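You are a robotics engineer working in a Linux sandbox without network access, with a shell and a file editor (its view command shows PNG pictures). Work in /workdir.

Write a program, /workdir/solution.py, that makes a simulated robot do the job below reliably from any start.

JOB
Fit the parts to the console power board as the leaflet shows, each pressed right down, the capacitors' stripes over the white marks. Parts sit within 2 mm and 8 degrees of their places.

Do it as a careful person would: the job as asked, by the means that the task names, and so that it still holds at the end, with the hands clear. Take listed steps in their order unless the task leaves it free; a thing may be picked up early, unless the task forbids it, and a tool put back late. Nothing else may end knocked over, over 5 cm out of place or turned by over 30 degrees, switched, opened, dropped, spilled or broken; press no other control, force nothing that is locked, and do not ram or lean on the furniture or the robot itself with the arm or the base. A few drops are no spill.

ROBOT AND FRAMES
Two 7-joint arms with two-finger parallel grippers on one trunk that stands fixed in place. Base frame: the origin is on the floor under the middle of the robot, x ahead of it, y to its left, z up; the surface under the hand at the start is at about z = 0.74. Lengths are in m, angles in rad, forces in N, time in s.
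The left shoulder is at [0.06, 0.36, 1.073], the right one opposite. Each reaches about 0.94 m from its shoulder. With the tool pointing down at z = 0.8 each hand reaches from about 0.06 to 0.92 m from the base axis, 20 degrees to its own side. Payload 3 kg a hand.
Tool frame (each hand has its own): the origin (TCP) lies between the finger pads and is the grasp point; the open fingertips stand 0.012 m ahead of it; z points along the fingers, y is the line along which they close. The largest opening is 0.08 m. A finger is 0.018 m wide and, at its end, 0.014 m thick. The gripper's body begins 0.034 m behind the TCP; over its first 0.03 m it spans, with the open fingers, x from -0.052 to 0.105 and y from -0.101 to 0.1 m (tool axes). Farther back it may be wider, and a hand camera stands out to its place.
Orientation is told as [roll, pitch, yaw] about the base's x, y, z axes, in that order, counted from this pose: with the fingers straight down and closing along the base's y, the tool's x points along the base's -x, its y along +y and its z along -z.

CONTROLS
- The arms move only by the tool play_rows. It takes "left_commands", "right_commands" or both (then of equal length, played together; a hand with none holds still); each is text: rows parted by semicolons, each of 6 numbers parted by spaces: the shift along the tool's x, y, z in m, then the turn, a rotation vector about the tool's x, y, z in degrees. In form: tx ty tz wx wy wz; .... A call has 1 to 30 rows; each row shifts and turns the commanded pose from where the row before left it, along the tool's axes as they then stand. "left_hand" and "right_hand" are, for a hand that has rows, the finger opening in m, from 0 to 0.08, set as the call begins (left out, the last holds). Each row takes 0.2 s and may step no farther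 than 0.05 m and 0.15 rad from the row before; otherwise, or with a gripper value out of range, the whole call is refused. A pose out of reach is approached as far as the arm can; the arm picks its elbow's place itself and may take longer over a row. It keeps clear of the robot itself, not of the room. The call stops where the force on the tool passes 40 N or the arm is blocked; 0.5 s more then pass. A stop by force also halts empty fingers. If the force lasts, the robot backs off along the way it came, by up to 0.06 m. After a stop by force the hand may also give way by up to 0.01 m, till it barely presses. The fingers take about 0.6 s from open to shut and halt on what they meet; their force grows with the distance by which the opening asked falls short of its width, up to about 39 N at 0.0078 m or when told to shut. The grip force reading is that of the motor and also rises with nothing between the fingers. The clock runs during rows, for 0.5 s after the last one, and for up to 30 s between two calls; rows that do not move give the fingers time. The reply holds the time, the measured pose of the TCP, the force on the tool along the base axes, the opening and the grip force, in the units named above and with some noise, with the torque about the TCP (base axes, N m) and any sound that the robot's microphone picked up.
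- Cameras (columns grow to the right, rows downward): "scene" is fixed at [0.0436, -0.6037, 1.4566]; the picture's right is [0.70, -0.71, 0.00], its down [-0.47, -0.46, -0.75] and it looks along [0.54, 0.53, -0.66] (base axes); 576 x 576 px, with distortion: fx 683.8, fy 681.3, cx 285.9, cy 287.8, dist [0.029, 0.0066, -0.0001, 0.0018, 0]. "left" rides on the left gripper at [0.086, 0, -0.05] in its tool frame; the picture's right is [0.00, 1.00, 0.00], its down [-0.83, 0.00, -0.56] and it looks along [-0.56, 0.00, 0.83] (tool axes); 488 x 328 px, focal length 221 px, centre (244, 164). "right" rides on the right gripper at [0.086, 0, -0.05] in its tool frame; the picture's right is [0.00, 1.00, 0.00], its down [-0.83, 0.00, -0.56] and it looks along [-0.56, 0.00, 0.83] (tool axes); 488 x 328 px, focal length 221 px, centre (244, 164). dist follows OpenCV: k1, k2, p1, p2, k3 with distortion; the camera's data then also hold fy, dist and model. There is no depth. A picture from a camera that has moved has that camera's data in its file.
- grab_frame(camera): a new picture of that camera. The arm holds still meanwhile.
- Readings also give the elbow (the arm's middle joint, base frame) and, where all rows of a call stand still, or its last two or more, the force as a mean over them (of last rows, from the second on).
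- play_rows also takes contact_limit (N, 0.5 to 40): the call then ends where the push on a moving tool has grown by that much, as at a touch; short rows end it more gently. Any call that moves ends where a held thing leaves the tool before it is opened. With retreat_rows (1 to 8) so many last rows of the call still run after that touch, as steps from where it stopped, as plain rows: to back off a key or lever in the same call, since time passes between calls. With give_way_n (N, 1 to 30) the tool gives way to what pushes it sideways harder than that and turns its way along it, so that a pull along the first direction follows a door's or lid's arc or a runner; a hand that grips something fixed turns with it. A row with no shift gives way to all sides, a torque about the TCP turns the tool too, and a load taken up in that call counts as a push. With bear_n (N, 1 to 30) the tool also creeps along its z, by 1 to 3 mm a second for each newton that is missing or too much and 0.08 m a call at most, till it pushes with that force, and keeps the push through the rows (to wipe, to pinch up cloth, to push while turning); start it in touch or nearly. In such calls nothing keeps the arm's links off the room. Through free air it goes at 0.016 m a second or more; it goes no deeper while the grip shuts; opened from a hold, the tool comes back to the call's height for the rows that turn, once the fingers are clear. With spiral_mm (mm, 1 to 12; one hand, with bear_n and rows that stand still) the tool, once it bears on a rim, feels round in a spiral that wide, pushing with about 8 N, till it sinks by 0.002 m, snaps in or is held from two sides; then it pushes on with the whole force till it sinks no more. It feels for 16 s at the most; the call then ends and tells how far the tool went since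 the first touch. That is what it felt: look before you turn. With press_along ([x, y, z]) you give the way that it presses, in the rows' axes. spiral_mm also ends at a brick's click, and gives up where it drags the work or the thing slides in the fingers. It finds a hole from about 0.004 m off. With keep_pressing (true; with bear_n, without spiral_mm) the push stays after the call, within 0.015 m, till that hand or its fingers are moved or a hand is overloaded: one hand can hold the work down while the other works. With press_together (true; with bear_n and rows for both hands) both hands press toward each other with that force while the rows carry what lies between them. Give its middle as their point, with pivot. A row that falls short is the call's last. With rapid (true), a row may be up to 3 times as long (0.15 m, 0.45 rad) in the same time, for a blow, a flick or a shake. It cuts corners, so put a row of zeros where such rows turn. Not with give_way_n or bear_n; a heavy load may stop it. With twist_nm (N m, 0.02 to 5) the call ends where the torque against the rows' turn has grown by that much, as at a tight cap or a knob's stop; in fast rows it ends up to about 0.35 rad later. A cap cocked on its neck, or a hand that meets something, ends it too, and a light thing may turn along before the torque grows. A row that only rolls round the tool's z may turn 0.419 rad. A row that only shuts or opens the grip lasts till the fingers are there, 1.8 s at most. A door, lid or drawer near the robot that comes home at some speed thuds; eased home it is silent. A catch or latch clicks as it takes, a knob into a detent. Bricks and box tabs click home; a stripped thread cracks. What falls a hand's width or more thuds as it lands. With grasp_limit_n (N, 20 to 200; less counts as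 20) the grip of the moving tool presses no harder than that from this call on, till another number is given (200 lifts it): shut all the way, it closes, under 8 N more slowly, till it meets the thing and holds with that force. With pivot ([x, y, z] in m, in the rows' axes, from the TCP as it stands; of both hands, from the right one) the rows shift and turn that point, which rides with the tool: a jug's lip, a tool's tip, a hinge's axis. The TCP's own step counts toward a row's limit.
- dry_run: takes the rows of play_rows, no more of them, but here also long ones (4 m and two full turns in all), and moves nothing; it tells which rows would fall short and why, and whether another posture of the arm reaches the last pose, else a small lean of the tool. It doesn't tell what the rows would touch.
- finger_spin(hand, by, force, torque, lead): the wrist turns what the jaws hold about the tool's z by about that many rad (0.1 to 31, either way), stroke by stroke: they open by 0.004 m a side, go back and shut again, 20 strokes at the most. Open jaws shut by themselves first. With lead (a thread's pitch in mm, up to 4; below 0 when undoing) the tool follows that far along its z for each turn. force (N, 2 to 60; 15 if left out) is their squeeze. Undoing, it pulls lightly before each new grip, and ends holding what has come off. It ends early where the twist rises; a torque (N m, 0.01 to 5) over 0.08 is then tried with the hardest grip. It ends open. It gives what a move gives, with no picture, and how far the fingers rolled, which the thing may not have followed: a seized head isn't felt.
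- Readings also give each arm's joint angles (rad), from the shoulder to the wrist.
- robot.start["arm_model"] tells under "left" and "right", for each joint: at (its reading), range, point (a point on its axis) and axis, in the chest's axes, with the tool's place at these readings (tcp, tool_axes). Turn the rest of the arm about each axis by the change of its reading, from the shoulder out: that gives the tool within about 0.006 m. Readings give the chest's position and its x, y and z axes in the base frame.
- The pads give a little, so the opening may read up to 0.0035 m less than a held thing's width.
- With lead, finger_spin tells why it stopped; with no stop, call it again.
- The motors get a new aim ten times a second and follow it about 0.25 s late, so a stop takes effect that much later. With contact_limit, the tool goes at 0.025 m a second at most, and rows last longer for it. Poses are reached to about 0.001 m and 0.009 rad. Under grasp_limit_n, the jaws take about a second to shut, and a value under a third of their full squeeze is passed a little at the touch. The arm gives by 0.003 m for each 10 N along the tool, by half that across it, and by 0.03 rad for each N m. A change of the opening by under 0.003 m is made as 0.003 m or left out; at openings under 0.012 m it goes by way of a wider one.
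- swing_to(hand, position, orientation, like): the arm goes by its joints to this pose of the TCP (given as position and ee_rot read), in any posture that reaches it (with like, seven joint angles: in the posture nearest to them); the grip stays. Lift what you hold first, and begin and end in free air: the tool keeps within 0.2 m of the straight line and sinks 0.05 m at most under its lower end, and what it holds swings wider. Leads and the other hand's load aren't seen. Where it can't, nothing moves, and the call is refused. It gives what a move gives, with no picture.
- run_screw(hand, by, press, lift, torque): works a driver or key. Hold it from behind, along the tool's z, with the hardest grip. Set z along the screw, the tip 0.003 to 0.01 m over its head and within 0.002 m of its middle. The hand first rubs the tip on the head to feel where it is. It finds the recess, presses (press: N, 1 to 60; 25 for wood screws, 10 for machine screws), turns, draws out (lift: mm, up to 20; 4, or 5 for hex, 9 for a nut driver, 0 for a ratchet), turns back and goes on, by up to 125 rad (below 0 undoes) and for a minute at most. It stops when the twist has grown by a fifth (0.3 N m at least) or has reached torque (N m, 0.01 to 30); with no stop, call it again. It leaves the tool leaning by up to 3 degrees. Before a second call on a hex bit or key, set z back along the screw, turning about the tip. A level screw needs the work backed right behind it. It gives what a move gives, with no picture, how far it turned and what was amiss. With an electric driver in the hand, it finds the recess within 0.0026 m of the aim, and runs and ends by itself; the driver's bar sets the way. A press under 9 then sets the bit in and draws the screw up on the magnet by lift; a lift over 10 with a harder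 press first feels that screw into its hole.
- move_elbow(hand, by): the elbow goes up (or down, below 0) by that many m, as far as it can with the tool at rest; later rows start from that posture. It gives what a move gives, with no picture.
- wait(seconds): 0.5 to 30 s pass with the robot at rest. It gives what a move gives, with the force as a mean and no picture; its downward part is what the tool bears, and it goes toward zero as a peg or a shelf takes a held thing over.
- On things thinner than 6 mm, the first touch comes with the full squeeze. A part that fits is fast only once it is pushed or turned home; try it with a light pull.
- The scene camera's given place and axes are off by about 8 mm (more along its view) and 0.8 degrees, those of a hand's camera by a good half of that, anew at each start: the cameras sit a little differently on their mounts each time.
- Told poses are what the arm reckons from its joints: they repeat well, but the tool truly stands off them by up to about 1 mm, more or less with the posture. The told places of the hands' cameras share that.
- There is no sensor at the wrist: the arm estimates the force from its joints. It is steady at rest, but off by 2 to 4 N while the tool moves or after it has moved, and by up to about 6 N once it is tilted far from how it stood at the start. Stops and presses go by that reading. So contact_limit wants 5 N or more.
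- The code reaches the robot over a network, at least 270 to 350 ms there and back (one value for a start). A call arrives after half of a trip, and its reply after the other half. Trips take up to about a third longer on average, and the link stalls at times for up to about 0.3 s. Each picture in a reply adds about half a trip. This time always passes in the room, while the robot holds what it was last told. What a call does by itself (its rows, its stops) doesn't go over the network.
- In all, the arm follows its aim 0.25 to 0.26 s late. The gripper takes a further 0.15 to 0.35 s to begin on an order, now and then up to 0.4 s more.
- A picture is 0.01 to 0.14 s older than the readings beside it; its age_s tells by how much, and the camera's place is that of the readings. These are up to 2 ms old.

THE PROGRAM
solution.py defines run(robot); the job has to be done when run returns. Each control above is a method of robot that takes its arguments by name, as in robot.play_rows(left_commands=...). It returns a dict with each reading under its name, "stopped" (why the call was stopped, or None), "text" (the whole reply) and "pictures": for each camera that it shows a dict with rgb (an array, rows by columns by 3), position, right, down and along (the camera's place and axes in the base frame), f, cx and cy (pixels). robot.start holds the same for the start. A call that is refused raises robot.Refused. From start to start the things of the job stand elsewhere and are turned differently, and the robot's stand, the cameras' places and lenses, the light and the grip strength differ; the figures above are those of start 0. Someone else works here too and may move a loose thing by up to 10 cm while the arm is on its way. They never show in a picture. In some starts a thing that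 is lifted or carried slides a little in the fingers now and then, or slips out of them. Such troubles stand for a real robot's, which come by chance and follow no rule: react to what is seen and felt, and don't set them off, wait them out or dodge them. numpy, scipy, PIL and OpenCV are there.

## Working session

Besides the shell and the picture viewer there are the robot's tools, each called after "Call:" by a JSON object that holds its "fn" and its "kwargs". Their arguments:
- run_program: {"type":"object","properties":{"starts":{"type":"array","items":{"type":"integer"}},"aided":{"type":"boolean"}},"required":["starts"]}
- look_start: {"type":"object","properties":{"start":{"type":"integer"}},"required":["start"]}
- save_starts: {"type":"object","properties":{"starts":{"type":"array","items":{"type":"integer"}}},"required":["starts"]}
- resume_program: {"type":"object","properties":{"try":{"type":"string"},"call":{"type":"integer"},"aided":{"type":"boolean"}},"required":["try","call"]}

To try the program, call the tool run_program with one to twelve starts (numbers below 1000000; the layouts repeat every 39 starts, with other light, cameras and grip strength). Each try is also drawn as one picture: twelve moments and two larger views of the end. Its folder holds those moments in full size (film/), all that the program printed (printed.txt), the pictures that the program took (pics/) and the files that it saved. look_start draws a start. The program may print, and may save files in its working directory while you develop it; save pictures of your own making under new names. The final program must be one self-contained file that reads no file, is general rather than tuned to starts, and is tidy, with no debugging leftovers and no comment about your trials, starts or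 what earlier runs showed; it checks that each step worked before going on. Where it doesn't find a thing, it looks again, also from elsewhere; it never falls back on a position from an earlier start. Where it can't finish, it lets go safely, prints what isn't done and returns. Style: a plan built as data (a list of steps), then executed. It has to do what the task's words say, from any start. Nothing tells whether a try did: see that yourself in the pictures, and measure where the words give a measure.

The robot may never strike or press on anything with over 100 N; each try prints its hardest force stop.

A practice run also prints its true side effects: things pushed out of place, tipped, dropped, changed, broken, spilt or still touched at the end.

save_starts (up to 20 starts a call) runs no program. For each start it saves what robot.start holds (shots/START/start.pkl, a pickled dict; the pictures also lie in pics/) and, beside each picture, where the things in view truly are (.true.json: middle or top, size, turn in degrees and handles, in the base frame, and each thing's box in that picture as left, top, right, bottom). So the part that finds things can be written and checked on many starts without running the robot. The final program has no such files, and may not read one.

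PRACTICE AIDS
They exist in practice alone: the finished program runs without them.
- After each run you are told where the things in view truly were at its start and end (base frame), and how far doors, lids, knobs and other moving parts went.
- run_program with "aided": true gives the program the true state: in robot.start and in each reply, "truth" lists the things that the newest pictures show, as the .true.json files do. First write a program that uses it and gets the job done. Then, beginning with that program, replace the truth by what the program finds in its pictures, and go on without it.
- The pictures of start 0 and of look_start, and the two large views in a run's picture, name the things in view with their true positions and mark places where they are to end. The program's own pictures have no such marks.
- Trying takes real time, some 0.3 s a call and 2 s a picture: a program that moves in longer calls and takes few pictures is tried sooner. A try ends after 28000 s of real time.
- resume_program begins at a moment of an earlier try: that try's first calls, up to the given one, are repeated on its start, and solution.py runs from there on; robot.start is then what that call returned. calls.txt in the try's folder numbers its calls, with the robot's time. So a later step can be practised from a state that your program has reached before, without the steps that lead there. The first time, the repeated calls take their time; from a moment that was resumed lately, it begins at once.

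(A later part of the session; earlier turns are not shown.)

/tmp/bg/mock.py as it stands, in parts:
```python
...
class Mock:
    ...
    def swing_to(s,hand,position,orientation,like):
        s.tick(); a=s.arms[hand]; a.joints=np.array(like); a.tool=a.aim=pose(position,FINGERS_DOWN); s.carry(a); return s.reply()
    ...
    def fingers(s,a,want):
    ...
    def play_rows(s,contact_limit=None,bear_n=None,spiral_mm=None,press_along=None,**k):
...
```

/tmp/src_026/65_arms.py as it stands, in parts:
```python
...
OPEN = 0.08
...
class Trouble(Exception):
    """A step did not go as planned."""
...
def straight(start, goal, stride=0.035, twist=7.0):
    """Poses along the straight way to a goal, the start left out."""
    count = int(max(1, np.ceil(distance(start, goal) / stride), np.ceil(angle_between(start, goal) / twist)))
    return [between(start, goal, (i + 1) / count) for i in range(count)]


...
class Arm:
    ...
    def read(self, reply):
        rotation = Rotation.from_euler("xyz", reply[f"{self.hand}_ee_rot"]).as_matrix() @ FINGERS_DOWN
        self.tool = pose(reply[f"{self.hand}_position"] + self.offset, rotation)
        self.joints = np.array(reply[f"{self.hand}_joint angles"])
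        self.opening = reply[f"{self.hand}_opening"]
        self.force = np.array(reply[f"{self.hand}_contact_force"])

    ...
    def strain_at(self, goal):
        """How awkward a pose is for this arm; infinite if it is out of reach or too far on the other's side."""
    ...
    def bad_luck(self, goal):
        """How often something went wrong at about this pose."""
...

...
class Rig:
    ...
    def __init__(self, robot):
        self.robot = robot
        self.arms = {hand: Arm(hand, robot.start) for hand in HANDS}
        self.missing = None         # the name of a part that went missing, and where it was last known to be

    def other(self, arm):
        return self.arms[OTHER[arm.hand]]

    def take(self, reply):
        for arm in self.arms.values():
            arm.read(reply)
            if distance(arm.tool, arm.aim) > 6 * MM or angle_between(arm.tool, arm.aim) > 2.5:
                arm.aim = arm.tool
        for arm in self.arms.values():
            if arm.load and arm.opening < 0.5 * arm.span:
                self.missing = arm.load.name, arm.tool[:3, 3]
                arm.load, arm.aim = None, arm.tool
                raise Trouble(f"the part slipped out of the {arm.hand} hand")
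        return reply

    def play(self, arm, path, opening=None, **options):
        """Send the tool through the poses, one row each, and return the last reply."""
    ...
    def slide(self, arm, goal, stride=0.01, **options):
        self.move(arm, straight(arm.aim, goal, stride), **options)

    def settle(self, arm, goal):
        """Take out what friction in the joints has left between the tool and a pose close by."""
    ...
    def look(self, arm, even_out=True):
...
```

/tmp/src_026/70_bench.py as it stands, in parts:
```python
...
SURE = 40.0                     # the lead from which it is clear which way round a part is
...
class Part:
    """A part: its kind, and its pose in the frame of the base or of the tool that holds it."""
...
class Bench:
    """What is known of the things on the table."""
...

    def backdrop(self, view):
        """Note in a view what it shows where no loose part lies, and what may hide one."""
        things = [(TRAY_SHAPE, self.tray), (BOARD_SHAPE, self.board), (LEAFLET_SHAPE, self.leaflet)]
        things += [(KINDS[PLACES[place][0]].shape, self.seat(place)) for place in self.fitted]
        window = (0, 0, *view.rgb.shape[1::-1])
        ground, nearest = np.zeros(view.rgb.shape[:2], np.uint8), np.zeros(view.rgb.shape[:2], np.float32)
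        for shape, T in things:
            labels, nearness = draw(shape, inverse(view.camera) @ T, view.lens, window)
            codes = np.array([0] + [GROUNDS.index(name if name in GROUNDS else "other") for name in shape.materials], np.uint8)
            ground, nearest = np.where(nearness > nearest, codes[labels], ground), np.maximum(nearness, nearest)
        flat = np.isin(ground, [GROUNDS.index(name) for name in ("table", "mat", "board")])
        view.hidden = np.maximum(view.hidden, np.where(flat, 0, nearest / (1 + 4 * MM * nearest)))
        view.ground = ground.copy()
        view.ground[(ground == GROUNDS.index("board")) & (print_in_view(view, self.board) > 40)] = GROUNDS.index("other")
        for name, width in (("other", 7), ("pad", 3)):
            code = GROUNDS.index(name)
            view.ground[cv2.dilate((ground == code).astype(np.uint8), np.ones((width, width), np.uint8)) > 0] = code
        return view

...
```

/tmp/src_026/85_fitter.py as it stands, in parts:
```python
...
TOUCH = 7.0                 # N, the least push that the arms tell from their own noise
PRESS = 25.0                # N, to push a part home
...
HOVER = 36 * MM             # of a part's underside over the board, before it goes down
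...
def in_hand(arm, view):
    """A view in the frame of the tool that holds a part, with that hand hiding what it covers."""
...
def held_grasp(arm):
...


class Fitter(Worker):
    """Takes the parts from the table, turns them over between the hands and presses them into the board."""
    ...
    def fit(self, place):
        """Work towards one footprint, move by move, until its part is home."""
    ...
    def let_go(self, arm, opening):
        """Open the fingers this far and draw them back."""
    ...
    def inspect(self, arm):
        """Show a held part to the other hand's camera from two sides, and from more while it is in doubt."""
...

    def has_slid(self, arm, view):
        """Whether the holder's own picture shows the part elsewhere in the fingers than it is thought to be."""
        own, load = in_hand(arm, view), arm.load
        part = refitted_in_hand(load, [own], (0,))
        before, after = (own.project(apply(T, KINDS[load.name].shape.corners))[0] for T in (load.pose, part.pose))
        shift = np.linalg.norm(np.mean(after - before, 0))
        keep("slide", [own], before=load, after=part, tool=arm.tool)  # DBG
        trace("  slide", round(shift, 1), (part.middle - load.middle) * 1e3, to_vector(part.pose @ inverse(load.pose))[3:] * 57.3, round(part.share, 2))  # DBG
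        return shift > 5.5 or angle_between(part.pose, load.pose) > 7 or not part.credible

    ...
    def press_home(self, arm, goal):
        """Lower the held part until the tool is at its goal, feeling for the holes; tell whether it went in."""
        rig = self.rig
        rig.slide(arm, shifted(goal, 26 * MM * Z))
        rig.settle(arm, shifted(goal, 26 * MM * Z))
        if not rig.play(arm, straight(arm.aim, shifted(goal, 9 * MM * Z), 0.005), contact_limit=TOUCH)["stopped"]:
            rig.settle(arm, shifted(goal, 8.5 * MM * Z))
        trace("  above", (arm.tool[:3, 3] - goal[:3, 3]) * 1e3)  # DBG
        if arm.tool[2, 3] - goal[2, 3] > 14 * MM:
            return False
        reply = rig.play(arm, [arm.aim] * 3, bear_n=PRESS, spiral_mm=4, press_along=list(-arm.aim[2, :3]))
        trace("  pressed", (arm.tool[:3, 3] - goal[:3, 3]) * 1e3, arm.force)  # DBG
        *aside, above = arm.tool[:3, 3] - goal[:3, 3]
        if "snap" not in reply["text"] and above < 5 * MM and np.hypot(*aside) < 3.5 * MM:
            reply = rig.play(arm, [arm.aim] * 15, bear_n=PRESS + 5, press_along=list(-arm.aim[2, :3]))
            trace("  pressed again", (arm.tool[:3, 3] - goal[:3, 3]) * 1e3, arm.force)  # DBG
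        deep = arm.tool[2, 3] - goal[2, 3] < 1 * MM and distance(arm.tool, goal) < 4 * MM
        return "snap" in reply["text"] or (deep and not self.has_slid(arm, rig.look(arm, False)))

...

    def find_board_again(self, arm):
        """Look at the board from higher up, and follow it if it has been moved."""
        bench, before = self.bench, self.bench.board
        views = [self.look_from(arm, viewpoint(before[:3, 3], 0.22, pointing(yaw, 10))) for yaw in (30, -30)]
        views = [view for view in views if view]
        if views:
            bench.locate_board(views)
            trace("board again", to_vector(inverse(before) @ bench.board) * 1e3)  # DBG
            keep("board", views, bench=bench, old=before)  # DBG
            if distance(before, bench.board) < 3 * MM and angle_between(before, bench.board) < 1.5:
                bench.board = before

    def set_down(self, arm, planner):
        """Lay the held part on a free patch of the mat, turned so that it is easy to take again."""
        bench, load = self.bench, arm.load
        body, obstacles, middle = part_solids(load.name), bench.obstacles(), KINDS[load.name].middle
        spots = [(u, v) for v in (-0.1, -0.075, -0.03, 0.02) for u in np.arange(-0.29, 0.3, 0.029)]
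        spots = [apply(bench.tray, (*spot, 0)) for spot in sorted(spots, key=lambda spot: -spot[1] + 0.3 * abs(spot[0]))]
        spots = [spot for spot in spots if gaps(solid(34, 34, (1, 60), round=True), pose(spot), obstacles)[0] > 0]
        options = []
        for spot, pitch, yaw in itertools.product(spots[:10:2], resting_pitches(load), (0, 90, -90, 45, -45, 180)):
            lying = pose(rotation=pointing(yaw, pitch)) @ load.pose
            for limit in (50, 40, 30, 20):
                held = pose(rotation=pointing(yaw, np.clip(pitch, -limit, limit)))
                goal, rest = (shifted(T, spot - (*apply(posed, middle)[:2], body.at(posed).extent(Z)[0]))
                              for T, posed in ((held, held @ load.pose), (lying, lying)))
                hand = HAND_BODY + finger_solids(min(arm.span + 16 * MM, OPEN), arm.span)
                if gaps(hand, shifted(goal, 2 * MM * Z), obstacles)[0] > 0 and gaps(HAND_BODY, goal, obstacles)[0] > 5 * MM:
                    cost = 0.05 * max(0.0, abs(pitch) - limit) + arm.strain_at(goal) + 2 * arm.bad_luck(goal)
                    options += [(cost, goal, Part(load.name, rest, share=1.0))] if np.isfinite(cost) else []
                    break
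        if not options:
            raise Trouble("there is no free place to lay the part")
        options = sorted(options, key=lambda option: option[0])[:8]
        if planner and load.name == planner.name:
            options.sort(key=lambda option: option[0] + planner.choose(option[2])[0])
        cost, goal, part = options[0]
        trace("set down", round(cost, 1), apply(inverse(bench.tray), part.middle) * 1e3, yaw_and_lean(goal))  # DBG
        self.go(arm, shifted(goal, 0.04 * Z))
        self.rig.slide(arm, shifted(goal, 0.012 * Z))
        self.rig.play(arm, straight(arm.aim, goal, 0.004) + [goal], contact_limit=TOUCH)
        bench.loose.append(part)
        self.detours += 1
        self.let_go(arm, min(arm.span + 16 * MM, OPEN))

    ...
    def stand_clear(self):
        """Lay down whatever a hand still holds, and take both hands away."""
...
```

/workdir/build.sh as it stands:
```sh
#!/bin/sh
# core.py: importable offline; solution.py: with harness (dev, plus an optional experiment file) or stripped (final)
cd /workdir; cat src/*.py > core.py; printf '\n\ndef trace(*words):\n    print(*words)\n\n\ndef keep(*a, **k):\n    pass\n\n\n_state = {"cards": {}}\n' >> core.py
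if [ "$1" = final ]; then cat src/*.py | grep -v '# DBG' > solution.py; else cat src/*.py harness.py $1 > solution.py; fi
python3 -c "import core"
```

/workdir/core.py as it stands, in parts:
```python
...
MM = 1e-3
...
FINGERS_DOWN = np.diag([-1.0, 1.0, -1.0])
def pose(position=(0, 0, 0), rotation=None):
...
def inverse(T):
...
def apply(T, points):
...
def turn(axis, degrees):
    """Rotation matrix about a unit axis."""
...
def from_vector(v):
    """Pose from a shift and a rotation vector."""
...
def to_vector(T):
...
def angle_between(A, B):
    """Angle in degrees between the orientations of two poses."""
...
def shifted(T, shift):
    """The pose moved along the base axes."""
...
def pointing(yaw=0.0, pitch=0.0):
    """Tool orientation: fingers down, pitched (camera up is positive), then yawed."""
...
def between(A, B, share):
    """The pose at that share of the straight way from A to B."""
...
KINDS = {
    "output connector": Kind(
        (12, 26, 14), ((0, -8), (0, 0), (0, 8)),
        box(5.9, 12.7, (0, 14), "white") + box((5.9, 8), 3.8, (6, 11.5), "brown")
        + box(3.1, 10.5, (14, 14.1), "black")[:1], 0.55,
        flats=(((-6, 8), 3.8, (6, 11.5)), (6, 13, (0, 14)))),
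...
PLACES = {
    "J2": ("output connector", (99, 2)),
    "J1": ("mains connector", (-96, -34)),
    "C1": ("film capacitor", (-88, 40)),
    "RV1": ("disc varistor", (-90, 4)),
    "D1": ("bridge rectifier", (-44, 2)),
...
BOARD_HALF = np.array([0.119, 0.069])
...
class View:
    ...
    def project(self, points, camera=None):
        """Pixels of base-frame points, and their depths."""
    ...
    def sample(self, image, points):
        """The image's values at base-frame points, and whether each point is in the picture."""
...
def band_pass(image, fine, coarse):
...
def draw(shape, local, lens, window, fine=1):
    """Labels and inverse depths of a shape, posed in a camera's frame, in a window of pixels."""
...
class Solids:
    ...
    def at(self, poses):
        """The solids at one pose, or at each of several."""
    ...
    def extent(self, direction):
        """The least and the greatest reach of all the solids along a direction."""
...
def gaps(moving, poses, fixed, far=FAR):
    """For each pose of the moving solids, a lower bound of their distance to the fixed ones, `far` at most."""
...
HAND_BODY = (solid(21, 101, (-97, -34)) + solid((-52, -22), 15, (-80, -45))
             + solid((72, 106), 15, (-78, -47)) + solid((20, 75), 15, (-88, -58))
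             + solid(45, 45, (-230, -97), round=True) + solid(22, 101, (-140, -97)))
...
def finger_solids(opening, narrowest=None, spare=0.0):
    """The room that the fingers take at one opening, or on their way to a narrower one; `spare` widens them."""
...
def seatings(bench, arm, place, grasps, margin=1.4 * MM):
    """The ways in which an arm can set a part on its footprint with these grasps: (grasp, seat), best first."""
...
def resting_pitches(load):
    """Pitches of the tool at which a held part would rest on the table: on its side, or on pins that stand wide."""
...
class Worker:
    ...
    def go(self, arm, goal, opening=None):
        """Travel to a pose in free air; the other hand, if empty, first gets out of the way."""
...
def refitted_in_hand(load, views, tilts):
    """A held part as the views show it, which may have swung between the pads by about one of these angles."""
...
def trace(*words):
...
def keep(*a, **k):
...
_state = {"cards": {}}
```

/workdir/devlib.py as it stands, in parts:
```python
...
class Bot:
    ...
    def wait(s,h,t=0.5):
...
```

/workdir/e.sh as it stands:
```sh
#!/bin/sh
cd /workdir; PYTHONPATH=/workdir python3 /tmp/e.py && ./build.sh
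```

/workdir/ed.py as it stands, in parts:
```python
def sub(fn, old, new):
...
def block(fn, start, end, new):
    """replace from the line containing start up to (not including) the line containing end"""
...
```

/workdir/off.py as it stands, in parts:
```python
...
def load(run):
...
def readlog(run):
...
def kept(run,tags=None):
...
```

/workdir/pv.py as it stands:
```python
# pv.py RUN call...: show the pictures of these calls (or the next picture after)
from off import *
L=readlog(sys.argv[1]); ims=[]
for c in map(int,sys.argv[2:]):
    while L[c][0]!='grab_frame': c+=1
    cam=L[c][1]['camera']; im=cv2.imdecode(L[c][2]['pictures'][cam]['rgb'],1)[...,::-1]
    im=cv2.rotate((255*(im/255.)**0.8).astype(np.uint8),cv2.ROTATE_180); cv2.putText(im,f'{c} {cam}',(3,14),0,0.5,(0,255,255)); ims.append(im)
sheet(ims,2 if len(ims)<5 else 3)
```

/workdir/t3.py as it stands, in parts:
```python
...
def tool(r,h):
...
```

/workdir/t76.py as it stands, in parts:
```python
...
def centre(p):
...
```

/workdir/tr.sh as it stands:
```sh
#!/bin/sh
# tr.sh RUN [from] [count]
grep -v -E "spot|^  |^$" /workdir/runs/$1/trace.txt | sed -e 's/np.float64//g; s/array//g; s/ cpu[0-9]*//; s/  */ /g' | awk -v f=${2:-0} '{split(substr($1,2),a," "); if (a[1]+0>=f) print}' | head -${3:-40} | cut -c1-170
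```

```bash
cd /workdir && export OMP_NUM_THREADS=1 OPENBLAS_NUM_THREADS=1; cat > t77.py <<'E'
from t76 import *
D=pickle.load(open('/tmp/meas0.pkl','rb'))+pickle.load(open('/tmp/meas1.pkl','rb'))
rng=np.random.default_rng(0)
sel=[d for d in D if d[8]>3.5 or abs(d[9])>6 or d[6]>4 or d[4]<0.25]
sel+=[D[i] for i in rng.choice(len(D),14,replace=False)]
sel=sorted(set(sel))[int(sys.argv[1])::2]
last=None
for d in sel:
    run,call=d[:2]
    if run!=last: K=kept(run,['measure']); last=run
    tag,c,V,th=[k for k in K if k[1]==call][0]
    b=th['before']; t0=time.time()
    def err(a):
        T=[t for t in (V[-1].truth or []) if t['name']==a.name]
        x=apply(th['tool'],centre(a)); t=min(T,key=lambda t:np.linalg.norm(x-t['centre']))
        return f"g{a.gain:.0f} s{a.share:.2f} e{np.linalg.norm(x-t['centre'])*1e3:.1f} t{np.degrees(np.arccos((th['tool']@a.pose)[2,2]))-t['tilt']:.0f}"
    part=refitted_in_hand(b,V,(0,20,-20))
    guesses=[replace(b,pose=shifted(b.pose,step*MM*turn(Y,a)@X)) for step in (7,14) for a in range(0,360,60 if step<10 else 45)]
    wide=max([part]+[refitted_in_hand(g,V,(0,30,-30)) for g in guesses],key=lambda p:p.gain)
    print(run,call,b.name[:14],'| narrow',err(part),'| wide',err(wide),'| %.0fs'%(time.time()-t0),flush=True)
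E
(python3 t77.py 0 > o1.txt & python3 t77.py 1 > o2.txt; wait); sort o1.txt o2.txt
```

```text
020_start43 141 mains connecto | narrow g96 s0.40 e2.4 t13 | wide g121 s0.45 e0.5 t-2 | 5s
020_start43 446 small capacito | narrow g123 s0.40 e0.7 t-0 | wide g123 s0.40 e0.7 t-0 | 6s
020_start47 470 small capacito | narrow g101 s0.43 e1.1 t-1 | wide g102 s0.43 e1.1 t-1 | 6s
020_start49 194 film capacitor | narrow g230 s0.67 e0.5 t1 | wide g231 s0.68 e0.4 t2 | 4s
020_start55 174 mains connecto | narrow g74 s0.31 e0.7 t-0 | wide g75 s0.31 e0.9 t-0 | 4s
020_start57 176 mains connecto | narrow g108 s0.47 e0.8 t1 | wide g109 s0.47 e1.1 t1 | 4s
020_start57 468 small capacito | narrow g83 s0.26 e1.0 t1 | wide g83 s0.26 e1.1 t1 | 5s
020_start59 421 small capacito | narrow g110 s0.30 e3.7 t-2 | wide g113 s0.30 e4.6 t-2 | 4s
020_start60 219 film capacitor | narrow g318 s0.76 e0.6 t-0 | wide g319 s0.76 e0.6 t-0 | 6s
020_start60 423 small capacito | narrow g101 s0.31 e1.5 t-3 | wide g104 s0.32 e1.6 t-3 | 5s
023_start104 480 small capacito | narrow g103 s0.31 e1.0 t1 | wide g105 s0.33 e1.5 t0 | 5s
023_start106 149 mains connecto | narrow g57 s0.24 e0.4 t-1 | wide g62 s0.22 e13.3 t-20 | 5s
023_start106 620 large capacito | narrow g290 s0.46 e4.0 t0 | wide g291 s0.47 e4.1 t0 | 6s
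023_start30 545 transistor hea | narrow g153 s0.18 e6.9 t-86 | wide g154 s0.18 e6.8 t-88 | 7s
023_start31 601 transistor hea | narrow g222 s0.25 e4.6 t2 | wide g224 s0.26 e4.3 t2 | 7s
023_start34 295 film capacitor | narrow g100 s0.33 e3.5 t-38 | wide g209 s0.50 e9.3 t-68 | 6s
023_start34 298 film capacitor | narrow g128 s0.39 e5.2 t-96 | wide g208 s0.57 e7.0 t-108 | 8s
023_start34 467 copper choke | narrow g288 s0.49 e1.6 t-0 | wide g288 s0.49 e1.6 t-0 | 6s
023_start36 360 transformer | narrow g352 s0.49 e1.2 t1 | wide g352 s0.49 e1.2 t1 | 10s
023_start38 502 transistor hea | narrow g211 s0.25 e0.9 t4 | wide g217 s0.25 e0.8 t3 | 7s
023_start68 321 copper choke | narrow g146 s0.34 e0.2 t1 | wide g146 s0.34 e0.2 t1 | 6s
027_start39 116 output connect | narrow g160 s0.51 e4.0 t0 | wide g160 s0.51 e3.9 t0 | 4s
027_start40 607 transistor hea | narrow g186 s0.18 e15.2 t-31 | wide g207 s0.20 e23.5 t-39 | 6s
027_start40 626 transistor hea | narrow g236 s0.22 e19.8 t-49 | wide g278 s0.26 e28.1 t-58 | 7s
027_start41 595 transistor hea | narrow g191 s0.22 e1.5 t0 | wide g196 s0.23 e1.3 t-0 | 6s
027_start42 698 large capacito | narrow g221 s0.34 e1.9 t3 | wide g224 s0.35 e3.0 t2 | 6s
027_start72 514 small capacito | narrow g53 s0.16 e3.6 t9 | wide g75 s0.23 e2.9 t-4 | 6s
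027_start72 766 small capacito | narrow g99 s0.38 e1.0 t-1 | wide g99 s0.38 e1.0 t-1 | 6s
027_start72 875 small capacito | narrow g140 s0.42 e1.5 t1 | wide g141 s0.42 e1.8 t1 | 5s
027_start72 945 small capacito | narrow g99 s0.38 e0.9 t-1 | wide g99 s0.38 e0.9 t-1 | 6s
027_start82 437 small capacito | narrow g48 s0.13 e1.5 t0 | wide g49 s0.13 e2.2 t0 | 5s
027_start82 617 large capacito | narrow g146 s0.22 e1.3 t-1 | wide g147 s0.22 e1.9 t-1 | 6s
```

```bash
cd /workdir && export OMP_NUM_THREADS=1 OPENBLAS_NUM_THREADS=1; ./tr.sh 023_start34 235 200 | grep -v -E "mark|settle|spin|ends" | head -44 | cut -c1-130; python3 pv.py 023_start34 282 294 297
```

```text
[239 410s] reply: stopped in row 10 (right hand): the held thing left the tool; the commanded pose is now the measured one ['heard
[239 410s] TROUBLE the part slipped out of the right hand
[239 410s] search round film capacitor [464.34 0.29 748.42]
[262 463s] review film capacitor [471.6 40.8 762.32] [0.32 0.03 0.95] 165 0.41 False 999
[262 463s] fetch C1 2.0 left (([ 6., -0., 19.]), ([ 0., 0., -1.]), (1.0), (0.015))
[268 480s] hover [ 0.04 0.52 -0.05] 1.0 166 0.48
[272 486s] close in [ 0.04 -0.9 0.05]
[274 489s] grip 10.6 of 11.0
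[275 491s] draw out [-1. 0.7 -0.3] 0.5 4.3
[279 496s] slide 3.6 [-3.55 -0.04 0.64] [-0.04 -0.32 0.05] 0.63
[279 496s] board moved [-0. 0.58 -0.06] 4
[285 504s] above [-0.19 0.73 8.46]
[286 512s] reply: stopped in row 3 (left hand): it sank and bears again, or is held from two sides; the commanded pose is now th [
[286 512s] pressed [-2.89 1.23 6.36] [-0.2 0.1 1.8]
[287 514s] TROUBLE the pins did not find their holes
[287 514s] inspect [ 0. -60. 120.] 4
[295 526s] measure [-0.05 24.15 0.08] [-0.07 -2.17 -1.72] 100 0.33
[298 530s] measure [177.86 0.6 -27.65] [-0.94 -0.4 -0.17] 137 0.45
[298 530s] TROUBLE the part sits otherwise in the fingers than was planned
[298 530s] set down 1.1 [-29. -75. 13.04] ((180.0), ([-0. , -0.87, 0. ]))
[305 554s] reply: stopped in row 5 (left hand): the force on the tool changed by as much as was asked; the commanded pose now li [
[317 580s] review film capacitor [459.85 39.03 760.99] [ 1. 0.01 -0.01] 320 0.7 False 999
[317 580s] fetch C1 1.0 right (([ 8., -0., -4.]), ([-1., 0., -0.]), (0.33), (0.025))
[321 592s] hover [ 0.15 -0.03 -0.05] 0.4 221 0.64
[325 598s] close in [-0.36 -0.54 -0.72]
[328 602s] grip 10.6 of 11.0
[329 604s] draw out [-1.1 -1. -1.3] -0.3 4.7
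[330 606s] meet [ 0. -60. 100.]
[338 617s] measure [-0.05 1.83 -0.14] [0.92 0.38 0.33] 342 0.72
[338 617s] hand over [ 0. 0. 19.] [-1. 0. 0.] 1.0
[343 624s] close in [ 0.37 -0.89 -0.64]
[346 628s] grip 25.5 of 26.0
[354 644s] slide 1.6 [-2.18 -0.52 1.03] [ 0.11 0.33 -0.11] 0.71
[354 644s] board moved [ 0.04 -1.42 0.24] 8
[359 651s] above [0.5 0.01 8.81]
[360 655s] reply: stopped in row 3 (left hand): it sank and bears again, or is held from two sides; the commanded pose is now th [
[360 655s] pressed [ 0.6 0.01 -1.79] [-0.1 -0.5 0.1]
[363 659s] board moved [ 0.05 -0.18 0.01] 7
[363 659s] FITTED C1
[369 668s] review disc varistor [465.14 230. 767.38] [-0. -0. 1.] 90 0.47 True 999
[369 668s] fetch RV1 0.1 left (([ 0., 0., 19.]), ([ 0., 0., -1.]), (1.0), (0.02))
[374 683s] close in [-0.3 0.42 0.9 ]
[376 686s] grip 5.3 of 6.0
[377 687s] draw out [ 0. 0.1 -0.5] -0.2 4.7
```

View /workdir/v/a.png

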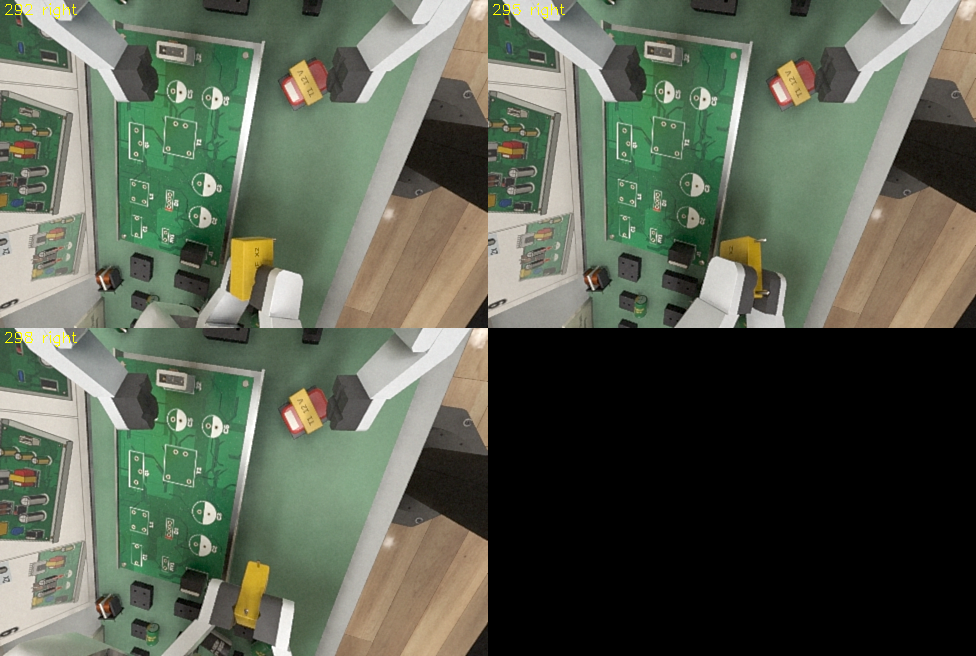

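```bash
cd /workdir && sed -n 1,68p src/10_geom.py | grep -n "def \|class " ; grep -n "class View" -A52 src/*.py | cut -d- -f3- | head -70; grep -n "def match_print" -A32 src/30_board.py | cut -d- -f2-; grep -n "def extent" -B2 -A8 src/60_solids.py; grep -n "def gaps" -A6 src/60_solids.py
```

```text
7:def pose(position=(0, 0, 0), rotation=None):
15:def inverse(T):
19:def apply(T, points):
23:def turn(axis, degrees):
28:def from_vector(v):
33:def to_vector(T):
37:def angle_between(A, B):
42:def distance(A, B):
46:def shifted(T, shift):
51:def frame(z, x):
59:def pointing(yaw=0.0, pitch=0.0):
64:def between(A, B, share):
src/30_board.py:6:class View:
    """One picture of a hand's camera, with the pose and opening of that hand."""
    hand: str
    rgb: np.ndarray
    lens: np.ndarray            # f, cx, cy
    camera: np.ndarray
    tool: np.ndarray
    opening: float
    colours: np.ndarray = None  # the picture without the camera's cast
    hidden: np.ndarray = None   # inverse depth of what may stand in front of a part
    ground: np.ndarray = None   # which of GROUNDS each pixel shows where no part lies
    dim: float = 1.0            # how much darker than usual a part may show, as under a hand

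    def project(self, points, camera=None):
        """Pixels of base-frame points, and their depths."""
        local = apply(inverse(self.camera if camera is None else camera), points)
        depth = np.maximum(local[..., 2], 1e-3)
        return self.lens[0] * local[..., :2] / depth[..., None] + self.lens[1:], local[..., 2]

    def sample(self, image, points):
        """The image's values at base-frame points, and whether each point is in the picture."""
        pixels, depths = self.project(points)
        limits = np.array(image.shape[1::-1]) - 1
        inside = np.all((pixels > 0) & (pixels < limits), -1) & (depths > 0.02)
        at = np.clip(np.round(pixels), 0, limits).astype(int)
        inside &= self.hidden[at[..., 1], at[..., 0]] * depths < 1
        return image[at[..., 1], at[..., 0]], inside

    def flat(self, image, plane, centre, half, step):
        """The image as it falls on the z = 0 plane of a pose: columns along x, rows along y."""
        size = np.round(2 * np.asarray(half) / step).astype(int) + 1
        warp = self.warp(plane, np.subtract(centre, half), step)
        return cv2.warpPerspective(image, warp, tuple(size), flags=cv2.INTER_LINEAR | cv2.WARP_INVERSE_MAP)

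    def warp(self, plane, corner, step):
        """The homography from a grid on the z = 0 plane of a pose to the picture."""
        f, cx, cy = self.lens
        grid = np.array([[step, 0, corner[0]], [0, step, corner[1]], [0, 0, 1]])
        return np.array([[f, 0, cx], [0, f, cy], [0, 0, 1]]) @ (inverse(self.camera) @ plane)[:3, [0, 1, 3]] @ grid


def print_of_board(centre, half, step, angle=0.0):
    """The board's white print and the rims of its holes, drawn round a point of it."""
    fine = 4
    size = np.round(2 * np.asarray(half) / step).astype(int) + 1
    image = np.zeros((size[1] * fine, size[0] * fine), np.uint8)
    spin = turn(Z, angle)[:2, :2]

    def pixels(points):
        cells = ((np.asarray(points) * MM - centre) @ spin.T + half) / step
        return np.round(((cells + 0.5) * fine - 0.5) * 16).astype(np.int32)

    arc = np.radians(np.arange(0, 361, 10))
113:def match_print(view, board, centre, half, reach, step=0.25 * MM):
    """Where a patch of the board's print shows: its offset in the board's plane, and the score."""
    half = np.round(np.asarray(half) / step) * step
    reach = round(reach / step) * step
    depth = view.project(apply(board, [*centre, 0]))[1]
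    blur = max(0.75 * depth / view.lens[0] / step, 0.6)
    coarse = 3 * MM / step
    margin = round(2 * coarse)
    model = band_pass(print_of_board(centre, half + margin * step, step), blur, coarse)
    seen = view.flat(whiteness(view), board, centre, half + reach + margin * step, step)
    if view.ground is None:
        seen = band_pass(seen, 0.6, coarse)
    else:
        bare = cv2.erode((view.hidden == 0).astype(np.float32), np.ones((5, 5), np.uint8))
        around = view.flat(bare, board, centre, half + reach + margin * step, step)
        seen = around * (blurred(seen, 0.6) - blurred(seen * around, coarse) / (blurred(around, coarse) + 1e-3))
        model *= view.flat(bare, board, centre, half + margin * step, step)
    inner = np.s_[margin:-margin, margin:-margin]
    scores = cv2.matchTemplate(seen[inner], model[inner], cv2.TM_CCOEFF_NORMED)
    _, score, _, (column, row) = cv2.minMaxLoc(scores)
    if not (0 < column < scores.shape[1] - 1 and 0 < row < scores.shape[0] - 1):
        return np.zeros(2), 0.0
    peak = []
    for index, (low, top, high) in ((column, scores[row, column - 1:column + 2]), (row, scores[row - 1:row + 2, column])):
        peak.append(index + 0.5 * (low - high) / min(low - 2 * top + high, -1e-9))
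    return np.array(peak) * step - reach, score


def board_marks(view, board, coarse):
    """Points of the board and the pixels at which they show: whole footprints, or single holes."""
    points, pixels = [], []
    for kind, spot in PLACES.values():
        part = KINDS[kind]
26-                      np.tile(self.halves, (len(poses), 1)), np.tile(self.round, len(poses)))
27-
28:    def extent(self, direction):
29-        """The least and the greatest reach of all the solids along a direction."""
30-        middles, spans = self.centres @ direction, self.reach(np.reshape(direction, (1, 3)))[:, 0]
31-        return np.min(middles - spans), np.max(middles + spans)
32-
33-    def reach(self, directions):
34-        """How far each solid reaches from its centre along each of its directions."""
35-        spans = np.abs(directions @ self.axes) * self.halves[:, None]
36-        return np.where(self.round[:, None], np.hypot(spans[..., 0], spans[..., 1]) + spans[..., 2], spans.sum(-1))
48:def gaps(moving, poses, fixed, far=FAR):
49-    """For each pose of the moving solids, a lower bound of their distance to the fixed ones, `far` at most."""
50-    placed = moving.at(poses)
51-    if not len(placed.round):
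52-        return np.zeros(0)
53-    spans = placed.reach(np.eye(3))
54-    low, high = (placed.centres - spans).min(0) - far, (placed.centres + spans).max(0) + far
```

```bash
cd /workdir && cat > /tmp/e.py <<'E'
from ed import *
sub('65_arms.py','''        self.missing = None         # the name of a part that went missing, and where it was last known to be
''','''        self.missing = None         # the name of a part that went missing, and where it was last known to be
        self.snapped = False        # a part was heard to snap home
''')
sub('65_arms.py','''    def take(self, reply):
''','''    def take(self, reply):
        self.snapped |= "snap" in reply["text"]
''')
block('85_fitter.py','    def has_slid(','    def find_board_again(','''    def as_held(self, arm, view):
        """The held part as the holder's own picture shows it, or None if it has slid in the fingers."""
        own, load = in_hand(arm, view), arm.load
        part = refitted_in_hand(load, [own], (0,))
        before, after = (own.project(apply(T, KINDS[load.name].shape.corners))[0] for T in (load.pose, part.pose))
        shift = np.linalg.norm(np.mean(after - before, 0))
        keep("slide", [own], before=load, after=part, tool=arm.tool)  # DBG
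        trace("  slide", round(shift, 1), (part.middle - load.middle) * 1e3, to_vector(part.pose @ inverse(load.pose))[3:] * 57.3, round(part.share, 2))  # DBG
        return part if shift < 5.5 and angle_between(part.pose, load.pose) < 8 and part.credible else None

    def insert(self, arm, place):
        """Set the held part on its footprint and press it home."""
        rig, bench = self.rig, self.bench
        checked = arm.misses > 0 or arm.load.spin_lead < SURE
        if checked:
            self.inspect(arm)
        ways = seatings(bench, arm, place, [held_grasp(arm)], 0.3 * MM)
        if not ways:
            raise Trouble("the part sits otherwise in the fingers than was planned")
        grasp, seat = ways[0]
        self.go(arm, shifted(seat @ grasp.pose, HOVER * Z))
        view, hold = rig.look(arm, False), inverse(bench.board) @ seat
        if seen := self.as_held(arm, view):
            spin = to_vector(inverse(arm.load.pose) @ seen.pose)[5] * KINDS[seen.name].round
            hold = hold @ from_vector(np.r_[np.zeros(5), -spin / 2])
        elif not checked:
            raise Trouble("the part has slid in the fingers")
        if not self.track_board(arm, view):
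            self.find_board_again(arm)
            self.go(arm, shifted(bench.board @ hold @ grasp.pose, HOVER * Z))
        if not self.press_home(arm, bench.board @ hold @ grasp.pose):
            rig.slide(arm, shifted(arm.aim, HOVER * Z))
            raise Trouble("the pins did not find their holes")
        bench.fitted.append(place)
        self.let_go(arm, grasp.opening)
        view = rig.look(arm)
        self.track_board(arm, view)
        keep("seated", [view], before=Part(PLACES[place][0], bench.board @ hold), bench=bench)  # DBG
        trace("FITTED", place)  # DBG

    def press_home(self, arm, goal):
        """Lower the held part until the tool is at its goal, feeling for the holes; tell whether it went in."""
        rig, rig.snapped = self.rig, False
        rig.slide(arm, shifted(goal, 26 * MM * Z))
        rig.settle(arm, shifted(goal, 26 * MM * Z))
        if not rig.play(arm, straight(arm.aim, shifted(goal, 9 * MM * Z), 0.005), contact_limit=TOUCH)["stopped"]:
            rig.settle(arm, shifted(goal, 8.5 * MM * Z))
        trace("  above", (arm.tool[:3, 3] - goal[:3, 3]) * 1e3)  # DBG
        if arm.tool[2, 3] - goal[2, 3] > 14 * MM:
            return False
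        rig.play(arm, [arm.aim] * 3, bear_n=PRESS, spiral_mm=4, press_along=list(-arm.aim[2, :3]))
        trace("  pressed", (arm.tool[:3, 3] - goal[:3, 3]) * 1e3, arm.force)  # DBG
        return self.see_home(arm, goal)

    def see_home(self, arm, goal):
        rig = self.rig
        if not rig.snapped and arm.tool[2, 3] - goal[2, 3] < 1.5 * MM:
            self.drive_in(arm, goal)
        for _ in range(2):
            if not rig.snapped:
                if self.comes_free(arm):
                    return False
                self.drive_in(arm, goal)
        return True

    def drive_in(self, arm, goal):
        """Right a part that stands aslant in its holes, and push it straight down."""
        bearing = shifted(arm.aim, -2 * MM * Z)
        corners = [arm.aim, bearing, shifted(goal, (bearing[2, 3] - goal[2, 3]) * Z), shifted(goal, -10 * MM * Z)]
        self.rig.play(arm, [T for leg in zip(corners, corners[1:]) for T in straight(*leg, 0.001, 1)], contact_limit=PRESS + 5)
        trace("  driven in", (arm.tool[:3, 3] - goal[:3, 3]) * 1e3, arm.force, self.rig.snapped)  # DBG
        self.rig.play(arm, [arm.tool])

    def comes_free(self, arm):
        """Lift the held part a little off the board; if the board comes along, put both down again."""
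        start, views = arm.aim, []
        for lift in (0, 12 * MM):
            self.rig.slide(arm, shifted(start, lift * Z), 0.004)
            views.append(self.past_load(arm, self.rig.look(arm, False)))
        likeness = self.bench.board_likeness(views, apply(start, arm.load.middle))
        trace("  comes free", likeness)  # DBG
        keep("lift", views, bench=self.bench, point=apply(start, arm.load.middle))  # DBG
        if likeness < 0.5:
            self.rig.play(arm, straight(arm.aim, start, 0.003), contact_limit=TOUCH)
        return likeness >= 0.5

    def past_load(self, arm, view):
        """A view of the bench in which the held part, if any, hides what lies behind it."""
        view = self.bench.backdrop(view)
        if arm.load:
            local = inverse(view.camera) @ arm.tool @ arm.load.pose
            held = draw(KINDS[arm.load.name].shape, local, view.lens, (0, 0, *view.hidden.shape[::-1]))[1]
            view.hidden = np.maximum(view.hidden, held)
        return view

    def track_board(self, arm, view):
        """Follow the board in a view that the held part may partly block; False if it is not where it was."""
        view = self.past_load(arm, view)
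        keep("footprint", [view], bench=self.bench)  # DBG
        return self.bench.track_board(view)

''')
sub('70_bench.py','''    def backdrop(self, view):''','''    def board_likeness(self, views, point):
        """How alike two views show the board round a point, from -1 to 1; it is low if the board moved between them."""
        steps = np.arange(-45, 46) * MM
        grid = np.array(list(itertools.product(steps, steps, [0]))) + apply(inverse(self.board), point) * (1, 1, 0)
        grid = apply(self.board, grid[np.all(np.abs(grid[:, :2]) < BOARD_HALF - 8 * MM, 1)])
        levels = [np.log(view.colours.mean(-1) + 0.05) for view in views]
        (first, seen), (second, also_seen) = (view.sample(band_pass(level, 1.2, 5), grid) for view, level in zip(views, levels))
        both = seen & also_seen
        return np.corrcoef(np.tanh(10 * first[both]), np.tanh(10 * second[both]))[0, 1] if both.sum() > 100 else 1.0

    def backdrop(self, view):''')
block('85_fitter.py','''        for spot, pitch, yaw in itertools.product(spots[:10:2]''','''        if not options:
            raise Trouble("there is no free place''','''        hand = HAND_BODY + finger_solids(min(arm.span + 16 * MM, OPEN), arm.span)
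        for spot, pitch, yaw in itertools.product(spots[:10:2], resting_pitches(load), (0, 90, -90, 45, -45, 180)):
            lying = pose(rotation=pointing(yaw, pitch)) @ load.pose
            for fall, limit in itertools.product(np.array([0, 4, 8, 14, 22]) * MM, (50, 40, 30, 20)):
                held = pose(rotation=pointing(yaw, np.clip(pitch, -limit, limit)))
                goal, rest = (shifted(T, spot - (*apply(posed, middle)[:2], body.at(posed).extent(Z)[0] - lift))
                              for T, posed, lift in ((held, held @ load.pose, fall), (lying, lying, 0)))
                if gaps(hand, shifted(goal, 2 * MM * Z), obstacles)[0] > 0 and gaps(HAND_BODY, goal, obstacles)[0] > 5 * MM:
                    cost = 0.05 * max(0.0, abs(pitch) - limit) + 400 * fall + arm.strain_at(goal) + 2 * arm.bad_luck(goal)
                    options += [(cost, goal, Part(load.name, rest, share=1.0))] if np.isfinite(cost) else []
                    break
''')
sub('85_fitter.py','rig, rig.snapped = self.rig, False','rig = self.rig\n        rig.snapped = False')
E
./e.sh; grep -n "has_slid" src/*.py mock.py; grep -n "def band_pass" -A4 src/*.py; grep -n "BOARD_HALF =" src/*.py
cat > mkx.py <<'E'
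# mkx.py RUN CALL BODY.py [load] -> xr.py: a resume experiment; BODY defines experiment(fitter, X); X holds goal of the last press
import sys,base64,re
from off import *
run,call=sys.argv[1],int(sys.argv[2])
L=readlog(run); K=[k for k in kept(run) if k[1]<=call]
start={k:v for k,v in L[0][2].items() if k not in('truth','text')}
start['pictures']={c:{k:v for k,v in p.items() if k!='rgb'} for c,p in start['pictures'].items()}
arms={}
for tag,c,V,th in K:
    if tag in('review','footprint','seated','hover'):
        for v in V:
            r=[r for n,a,r in L[:v.call] if 'left_position' in r][-1]
            arms[v.hand]=dict(eye=inverse(v.tool)@v.camera,offset=v.tool[:3,3]-r[v.hand+'_position'],card=v.card)
B=[th['bench'] for t,c,V,th in K if 'bench' in th][-1]
bench={**vars(B),'loose':[dict(vars(p)) for p in B.loose]}
X={}
if len(sys.argv)>4:
    tag,c,V,th=[k for k in K if k[0] in('slide','measure')][-1]
    X['hand']=h=V[0].hand if tag=='slide' else th['hand']
    X['load']=dict(vars(th['before' if tag=='slide' else 'after']))
    X['before']=dict(vars(th['before']))
    if tag=='slide':
        tr=open(f'runs/{run}/trace.txt').read()
        i,off=[(int(a),b) for a,b in re.findall(r'\[(\d+) \d+s cpu\d+\]   above \[(.*?)\]',tr) if int(a)<=call][-1]
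        r=L[i][2]
        X['goal']=pose(np.array(r[h+'_position'])+arms[h]['offset']-np.array(off.split(),float)*MM,Rotation.from_euler('xyz',r[h+'_ee_rot']).as_matrix()@FINGERS_DOWN)
    else:
        bench['loose']=[p for p in bench['loose'] if p['name']!=X['load']['name'] or KINDS[p['name']].round]
blob=base64.b64encode(pickle.dumps((start,arms,bench,X))).decode()
open('xr.py','w').write(f'''

{open(sys.argv[3]).read()}

def _run(robot):
    import base64
    start, arms, bench, X = _pickle.loads(base64.b64decode("{blob}"))
    now, robot.start = robot.start, start
    fitter = Fitter(robot)
    fitter.bench = Bench(bench["board"])
    vars(fitter.bench).update(bench, loose=[Part(**p) for p in bench["loose"]])
    reply = robot.wait(seconds=0.5)
    for arm in fitter.arms:
        vars(arm).update(arms[arm.hand])
        _state["cards"][arm.hand] = arm.card
        arm.read(reply)
        arm.aim = arm.tool
        if X.get("hand") == arm.hand:
            arm.load, arm.span, X["arm"] = Part(**X["load"]), arm.opening, arm
    fitter.errand = fitter.arms[0], fitter.arms[0].tool
    experiment(fitter, X)
''')
E
cat > xb.py <<'E'
def experiment(fitter, X):
    arm, rig = X["arm"], fitter.rig
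    rig.play(arm, [arm.aim]); arm.aim = arm.tool
    if arm.force[2] > 10:
        rig.robot.play_rows(**{arm.hand + "_commands": "0 0 -0.008 0 0 0"})
        rig.take(rig.robot.wait(seconds=0.5)); arm.aim = arm.tool
    trace("start", (arm.tool[:3, 3] - X["goal"][:3, 3]) * 1e3, arm.force)
    home = fitter.see_home(arm, X["goal"])
    trace("home", home, rig.snapped)
    if home:
        fitter.let_go(arm, arm.span + 0.01)
    else:
        rig.slide(arm, shifted(arm.aim, HOVER * Z))
    trace("snapped", rig.snapped)
    rig.look(arm)
E
export OMP_NUM_THREADS=1 OPENBLAS_NUM_THREADS=1; python3 mkx.py 027_start72 502 xb.py load && ./build.sh xr.py
```

```text
src/30_board.py:88:def band_pass(image, fine, coarse):
src/30_board.py-89-    return cv2.GaussianBlur(image, (0, 0), fine) - cv2.GaussianBlur(image, (0, 0), coarse)
src/30_board.py-90-
src/30_board.py-91-
src/30_board.py-92-def search_board(view, height):
src/20_models.py:185:BOARD_HALF = np.array([0.119, 0.069])
```

Call:
{"fn": "resume_program", "kwargs": {"try": "027_start72", "call": 502, "aided": true}}

```text
start 72: the program ran to its end; ended at 881 s after 8 calls; force stops 0; side effects: none; picture: runs/028_start72/film.png
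truly, at the start (base frame, m): mains connector middle [0.352, 0.118, 0.757], turned 132.0 degrees; disc varistor middle [0.415, 0.23, 0.763], turned -90.0 degrees; film capacitor middle [0.535, -0.278, 0.753], turned 3.0 degrees; copper choke middle [0.385, -0.065, 0.758], turned 131.0 degrees; bridge rectifier middle [0.415, -0.15, 0.763], turned 90.0 degrees; large capacitor middle [0.499, 0.195, 0.759], turned -105.0 degrees; large capacitor middle [0.465, -0.186, 0.76], turned -97.0 degrees; transistor heat sink middle [0.328, 0.232, 0.756], turned -145.0 degrees; transformer middle [0.628, -0.272, 0.762], turned 36.0 degrees; small capacitor middle [0.579, 0.245, 0.756], turned 1.0 degrees; small capacitor middle [0.555, -0.15, 0.766], turned -90.0 degrees; small capacitor middle [0.38, 0.184, 0.756], turned 14.0 degrees; output connector middle [0.454, -0.305, 0.755], turned -72.0 degrees; leaflet middle [0.732, -0.006, 0.873], turned -89.0 degrees; console power board middle [0.515, 0.01, 0.757], turned -90.0 degrees; green job tray middle [0.475, 0.01, 0.767], turned -90.0 degrees
truly, at the end (base frame, m): mains connector middle [0.481, 0.106, 0.771], turned -90.0 degrees; disc varistor middle [0.519, 0.1, 0.772], turned -90.0 degrees; film capacitor middle [0.555, 0.098, 0.772], turned -90.0 degrees; copper choke middle [0.553, 0.054, 0.775], turned -90.0 degrees; bridge rectifier middle [0.517, 0.054, 0.772], turned -90.0 degrees; large capacitor middle [0.499, 0.194, 0.759], turned -105.0 degrees; large capacitor middle [0.464, -0.186, 0.759], turned -73.0 degrees; transistor heat sink middle [0.328, 0.232, 0.756], turned -145.0 degrees; transformer middle [0.511, -0.016, 0.777], turned -90.0 degrees; small capacitor middle [0.579, 0.245, 0.756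], turned 1.0 degrees; small capacitor middle [0.517, -0.058, 0.775], turned -90.0 degrees; small capacitor middle [0.551, -0.058, 0.775], turned -90.0 degrees; output connector middle [0.517, -0.09, 0.77], turned -90.0 degrees; console power board middle [0.515, 0.01, 0.757], turned -90.0 degrees; green job tray middle [0.475, 0.01, 0.767], turned -90.0 degrees; leaflet middle [0.732, -0.006, 0.873], turned -89.0 degrees
he {arm.hand} arm fell short of its goal")
<run_path>.Trouble: the right arm fell short of its goal
```

```bash
cd /workdir && export OMP_NUM_THREADS=1 OPENBLAS_NUM_THREADS=1; cat runs/028_start72/trace.txt | cut -c1-160 | head -12; python3 t72.py 028_start72 2 9 | cut -c1-170
```

```text
[4 870s cpu1] start [ 7.28 -0.26 -2.04] [ 2.8  1.9 11.8]
[5 874s cpu1]    reply: None ['heard: snap']
[5 874s cpu1]   driven in [ 0.98 -0.16 -4.84] [ 1.2  0.8 23.4] True
[6 876s cpu1] home True True
[8 881s cpu1] Traceback (most recent call last):
  File "solution.py", line 2823, in run
    _run(_Proxy(robot))
    ~~~~^^^^^^^^^^^^^^^
  File "solution.py", line 2863, in _run
    experiment(fitter, X)
    ~~~~~~~~~~^^^^^^^^^^^
  File "solution.py", line 2840, in experiment
    1 tool [558.9 -58.1 788.6] [-2.8, -1.7, 28.9] 15.1 small cap [555 -58 777] -88.0 tilt 16 | board (array([515,  10, 757]), -90.0, 0) False
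    2 tool [558.9 -58.  788.6] [-2.7, -1.6, 28.9] 15.1 small cap [555 -58 777] -88.0 tilt 16 | board (array([515,  10, 757]), -90.0, 0) False
    3 tool [558.7 -58.  788.6] [2.3, 2.4, 11.9] 15.1 small cap [555 -58 777] -88.0 tilt 16 | board (array([515,  10, 757]), -90.0, 0) False
    4 tool [558.7 -58.  788.6] [2.8, 1.9, 11.8] 15.1 small cap [555 -58 777] -88.0 tilt 16 | board (array([515,  10, 757]), -90.0, 0) False
    5 tool [552.4 -57.9 785.8] [1.2, 0.8, 23.4] 15.1 small cap [551 -58 775] -88.0 tilt 2 | board (array([515,  10, 757]), -90.0, 0) True
    6 tool [552.3 -57.9 785.9] [3.3, 1.7, 11.5] 15.1 small cap [551 -58 775] -88.0 tilt 2 | board (array([515,  10, 757]), -90.0, 0) False
    7 tool [552.3 -57.9 786. ] [0.3, 1.5, -1.1] 25.1 small cap [551 -58 775] -90.0 tilt 1 | board (array([515,  10, 757]), -90.0, 0) False
    8 tool [549.4 -59.  825.1] [-0.7, 2.6, -2.8] 25.1 small cap [551 -58 775] -90.0 tilt 1 | board (array([515,  10, 757]), -90.0, 0) False
```

```bash
cd /workdir && export OMP_NUM_THREADS=1 OPENBLAS_NUM_THREADS=1; python3 - <<'E'
from off import *
import collections,re,glob,os
C=collections.Counter()
for d in glob.glob('runs/027_*'):
    for n,a,r in readlog(os.path.basename(d)):
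        if r.get('stopped'): C[re.sub(r'row \d+ \(\w+ hand\)','',r['stopped'])]+=1
for k,v in C.most_common(): print(v,k)
E
```

```text
149 stopped in : it sank and bears again, or is held from two sides; the commanded pose is now the measured one
23 stopped in : the force on the tool changed by as much as was asked; the commanded pose now lies on the row's line, as far along as the tool got
6 stopped in : the held thing left the tool; the commanded pose is now the measured one
1 stopped in : the force on the tool passed its limit at 40 N (the readings are from after the stop); the commanded pose is now the measured one
```

```bash
cd /workdir && cat > /tmp/e.py <<'E'
from ed import *
block('85_fitter.py','    def drive_in(','    def comes_free(','''    def drive_in(self, arm, goal):
        """Right a part that stands aslant in its holes, and push it straight down."""
        bearing = shifted(arm.aim, -2 * MM * Z)
        corners = [arm.aim, bearing, shifted(goal, (bearing[2, 3] - goal[2, 3]) * Z), shifted(goal, -10 * MM * Z)]
        path = [between(*leg, (row + 1) / rows) for *leg, rows in zip(corners, corners[1:], (2, 8, 14)) for row in range(rows)]
        if not self.rig.play(arm, path, contact_limit=PRESS + 5)["stopped"]:
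            arm.aim = path[-1]
        trace("  driven in", (arm.tool[:3, 3] - goal[:3, 3]) * 1e3, arm.force, self.rig.snapped)  # DBG
        self.rig.play(arm, [arm.tool])

''')
E
./e.sh; cat > xb.py <<'E'
def experiment(fitter, X):
    arm, rig = X["arm"], fitter.rig
    rig.robot.play_rows(**{arm.hand + "_commands": "0 0 -0.0105 0 0 0"})
    rig.take(rig.robot.wait(seconds=0.5)); arm.aim = arm.tool
    trace("start", (arm.tool[:3, 3] - X["goal"][:3, 3]) * 1e3, arm.force)
    trace("free", fitter.comes_free(arm))
    fitter.drive_in(arm, X["goal"])
    trace("snapped", rig.snapped)
    with suppress(Trouble):
        fitter.let_go(arm, arm.span + 0.01)
    rig.take(rig.robot.swing_to(hand=arm.hand, position=list(arm.tool[:3, 3] + 0.03 * Z), orientation=[0, 0, 0]))
    arm.aim = arm.tool
    fitter.bench.fitted.append("C4")
    plain = Fitter.press_home
    errors = {"C6": [(0, 0, 14), (7, 0, 0), (0, -7, 5), (2, 2, -9), (0, 3, 6)], "Q1": [(0, 0, 8), (0, 6, 0), (-3, 0, -4)],
              "C2": [(0, 0, -12), (0, 9, 0), (-5, 0, 5), (0, 3, -7), (2, 0, 5)], "C3": [(0, 0, 9), (3, 3, -6), (-2, 0, -5)]}
    def amiss(self, arm, goal):
        for x, y, yaw in errors.pop(place, []):
            trace("AMISS", place, x, y, yaw)
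            if plain(self, arm, shifted(goal, np.array([x, y, 0]) * MM) @ pose(rotation=turn(Z, yaw))):
                return True
            rig.slide(arm, shifted(arm.aim, 0.02 * Z))
            view = rig.look(arm, False)
            if not self.as_held(arm, view):
                return False
        return plain(self, arm, goal)
    Fitter.press_home = amiss
    for place in ("C6", "Q1", "C2", "C3"):
        fitter.fit(place)
    fitter.stand_clear()
E
export OMP_NUM_THREADS=1 OPENBLAS_NUM_THREADS=1; python3 mkx.py 027_start72 502 xb.py load && ./build.sh xr.py
```

```text
(no output)
```

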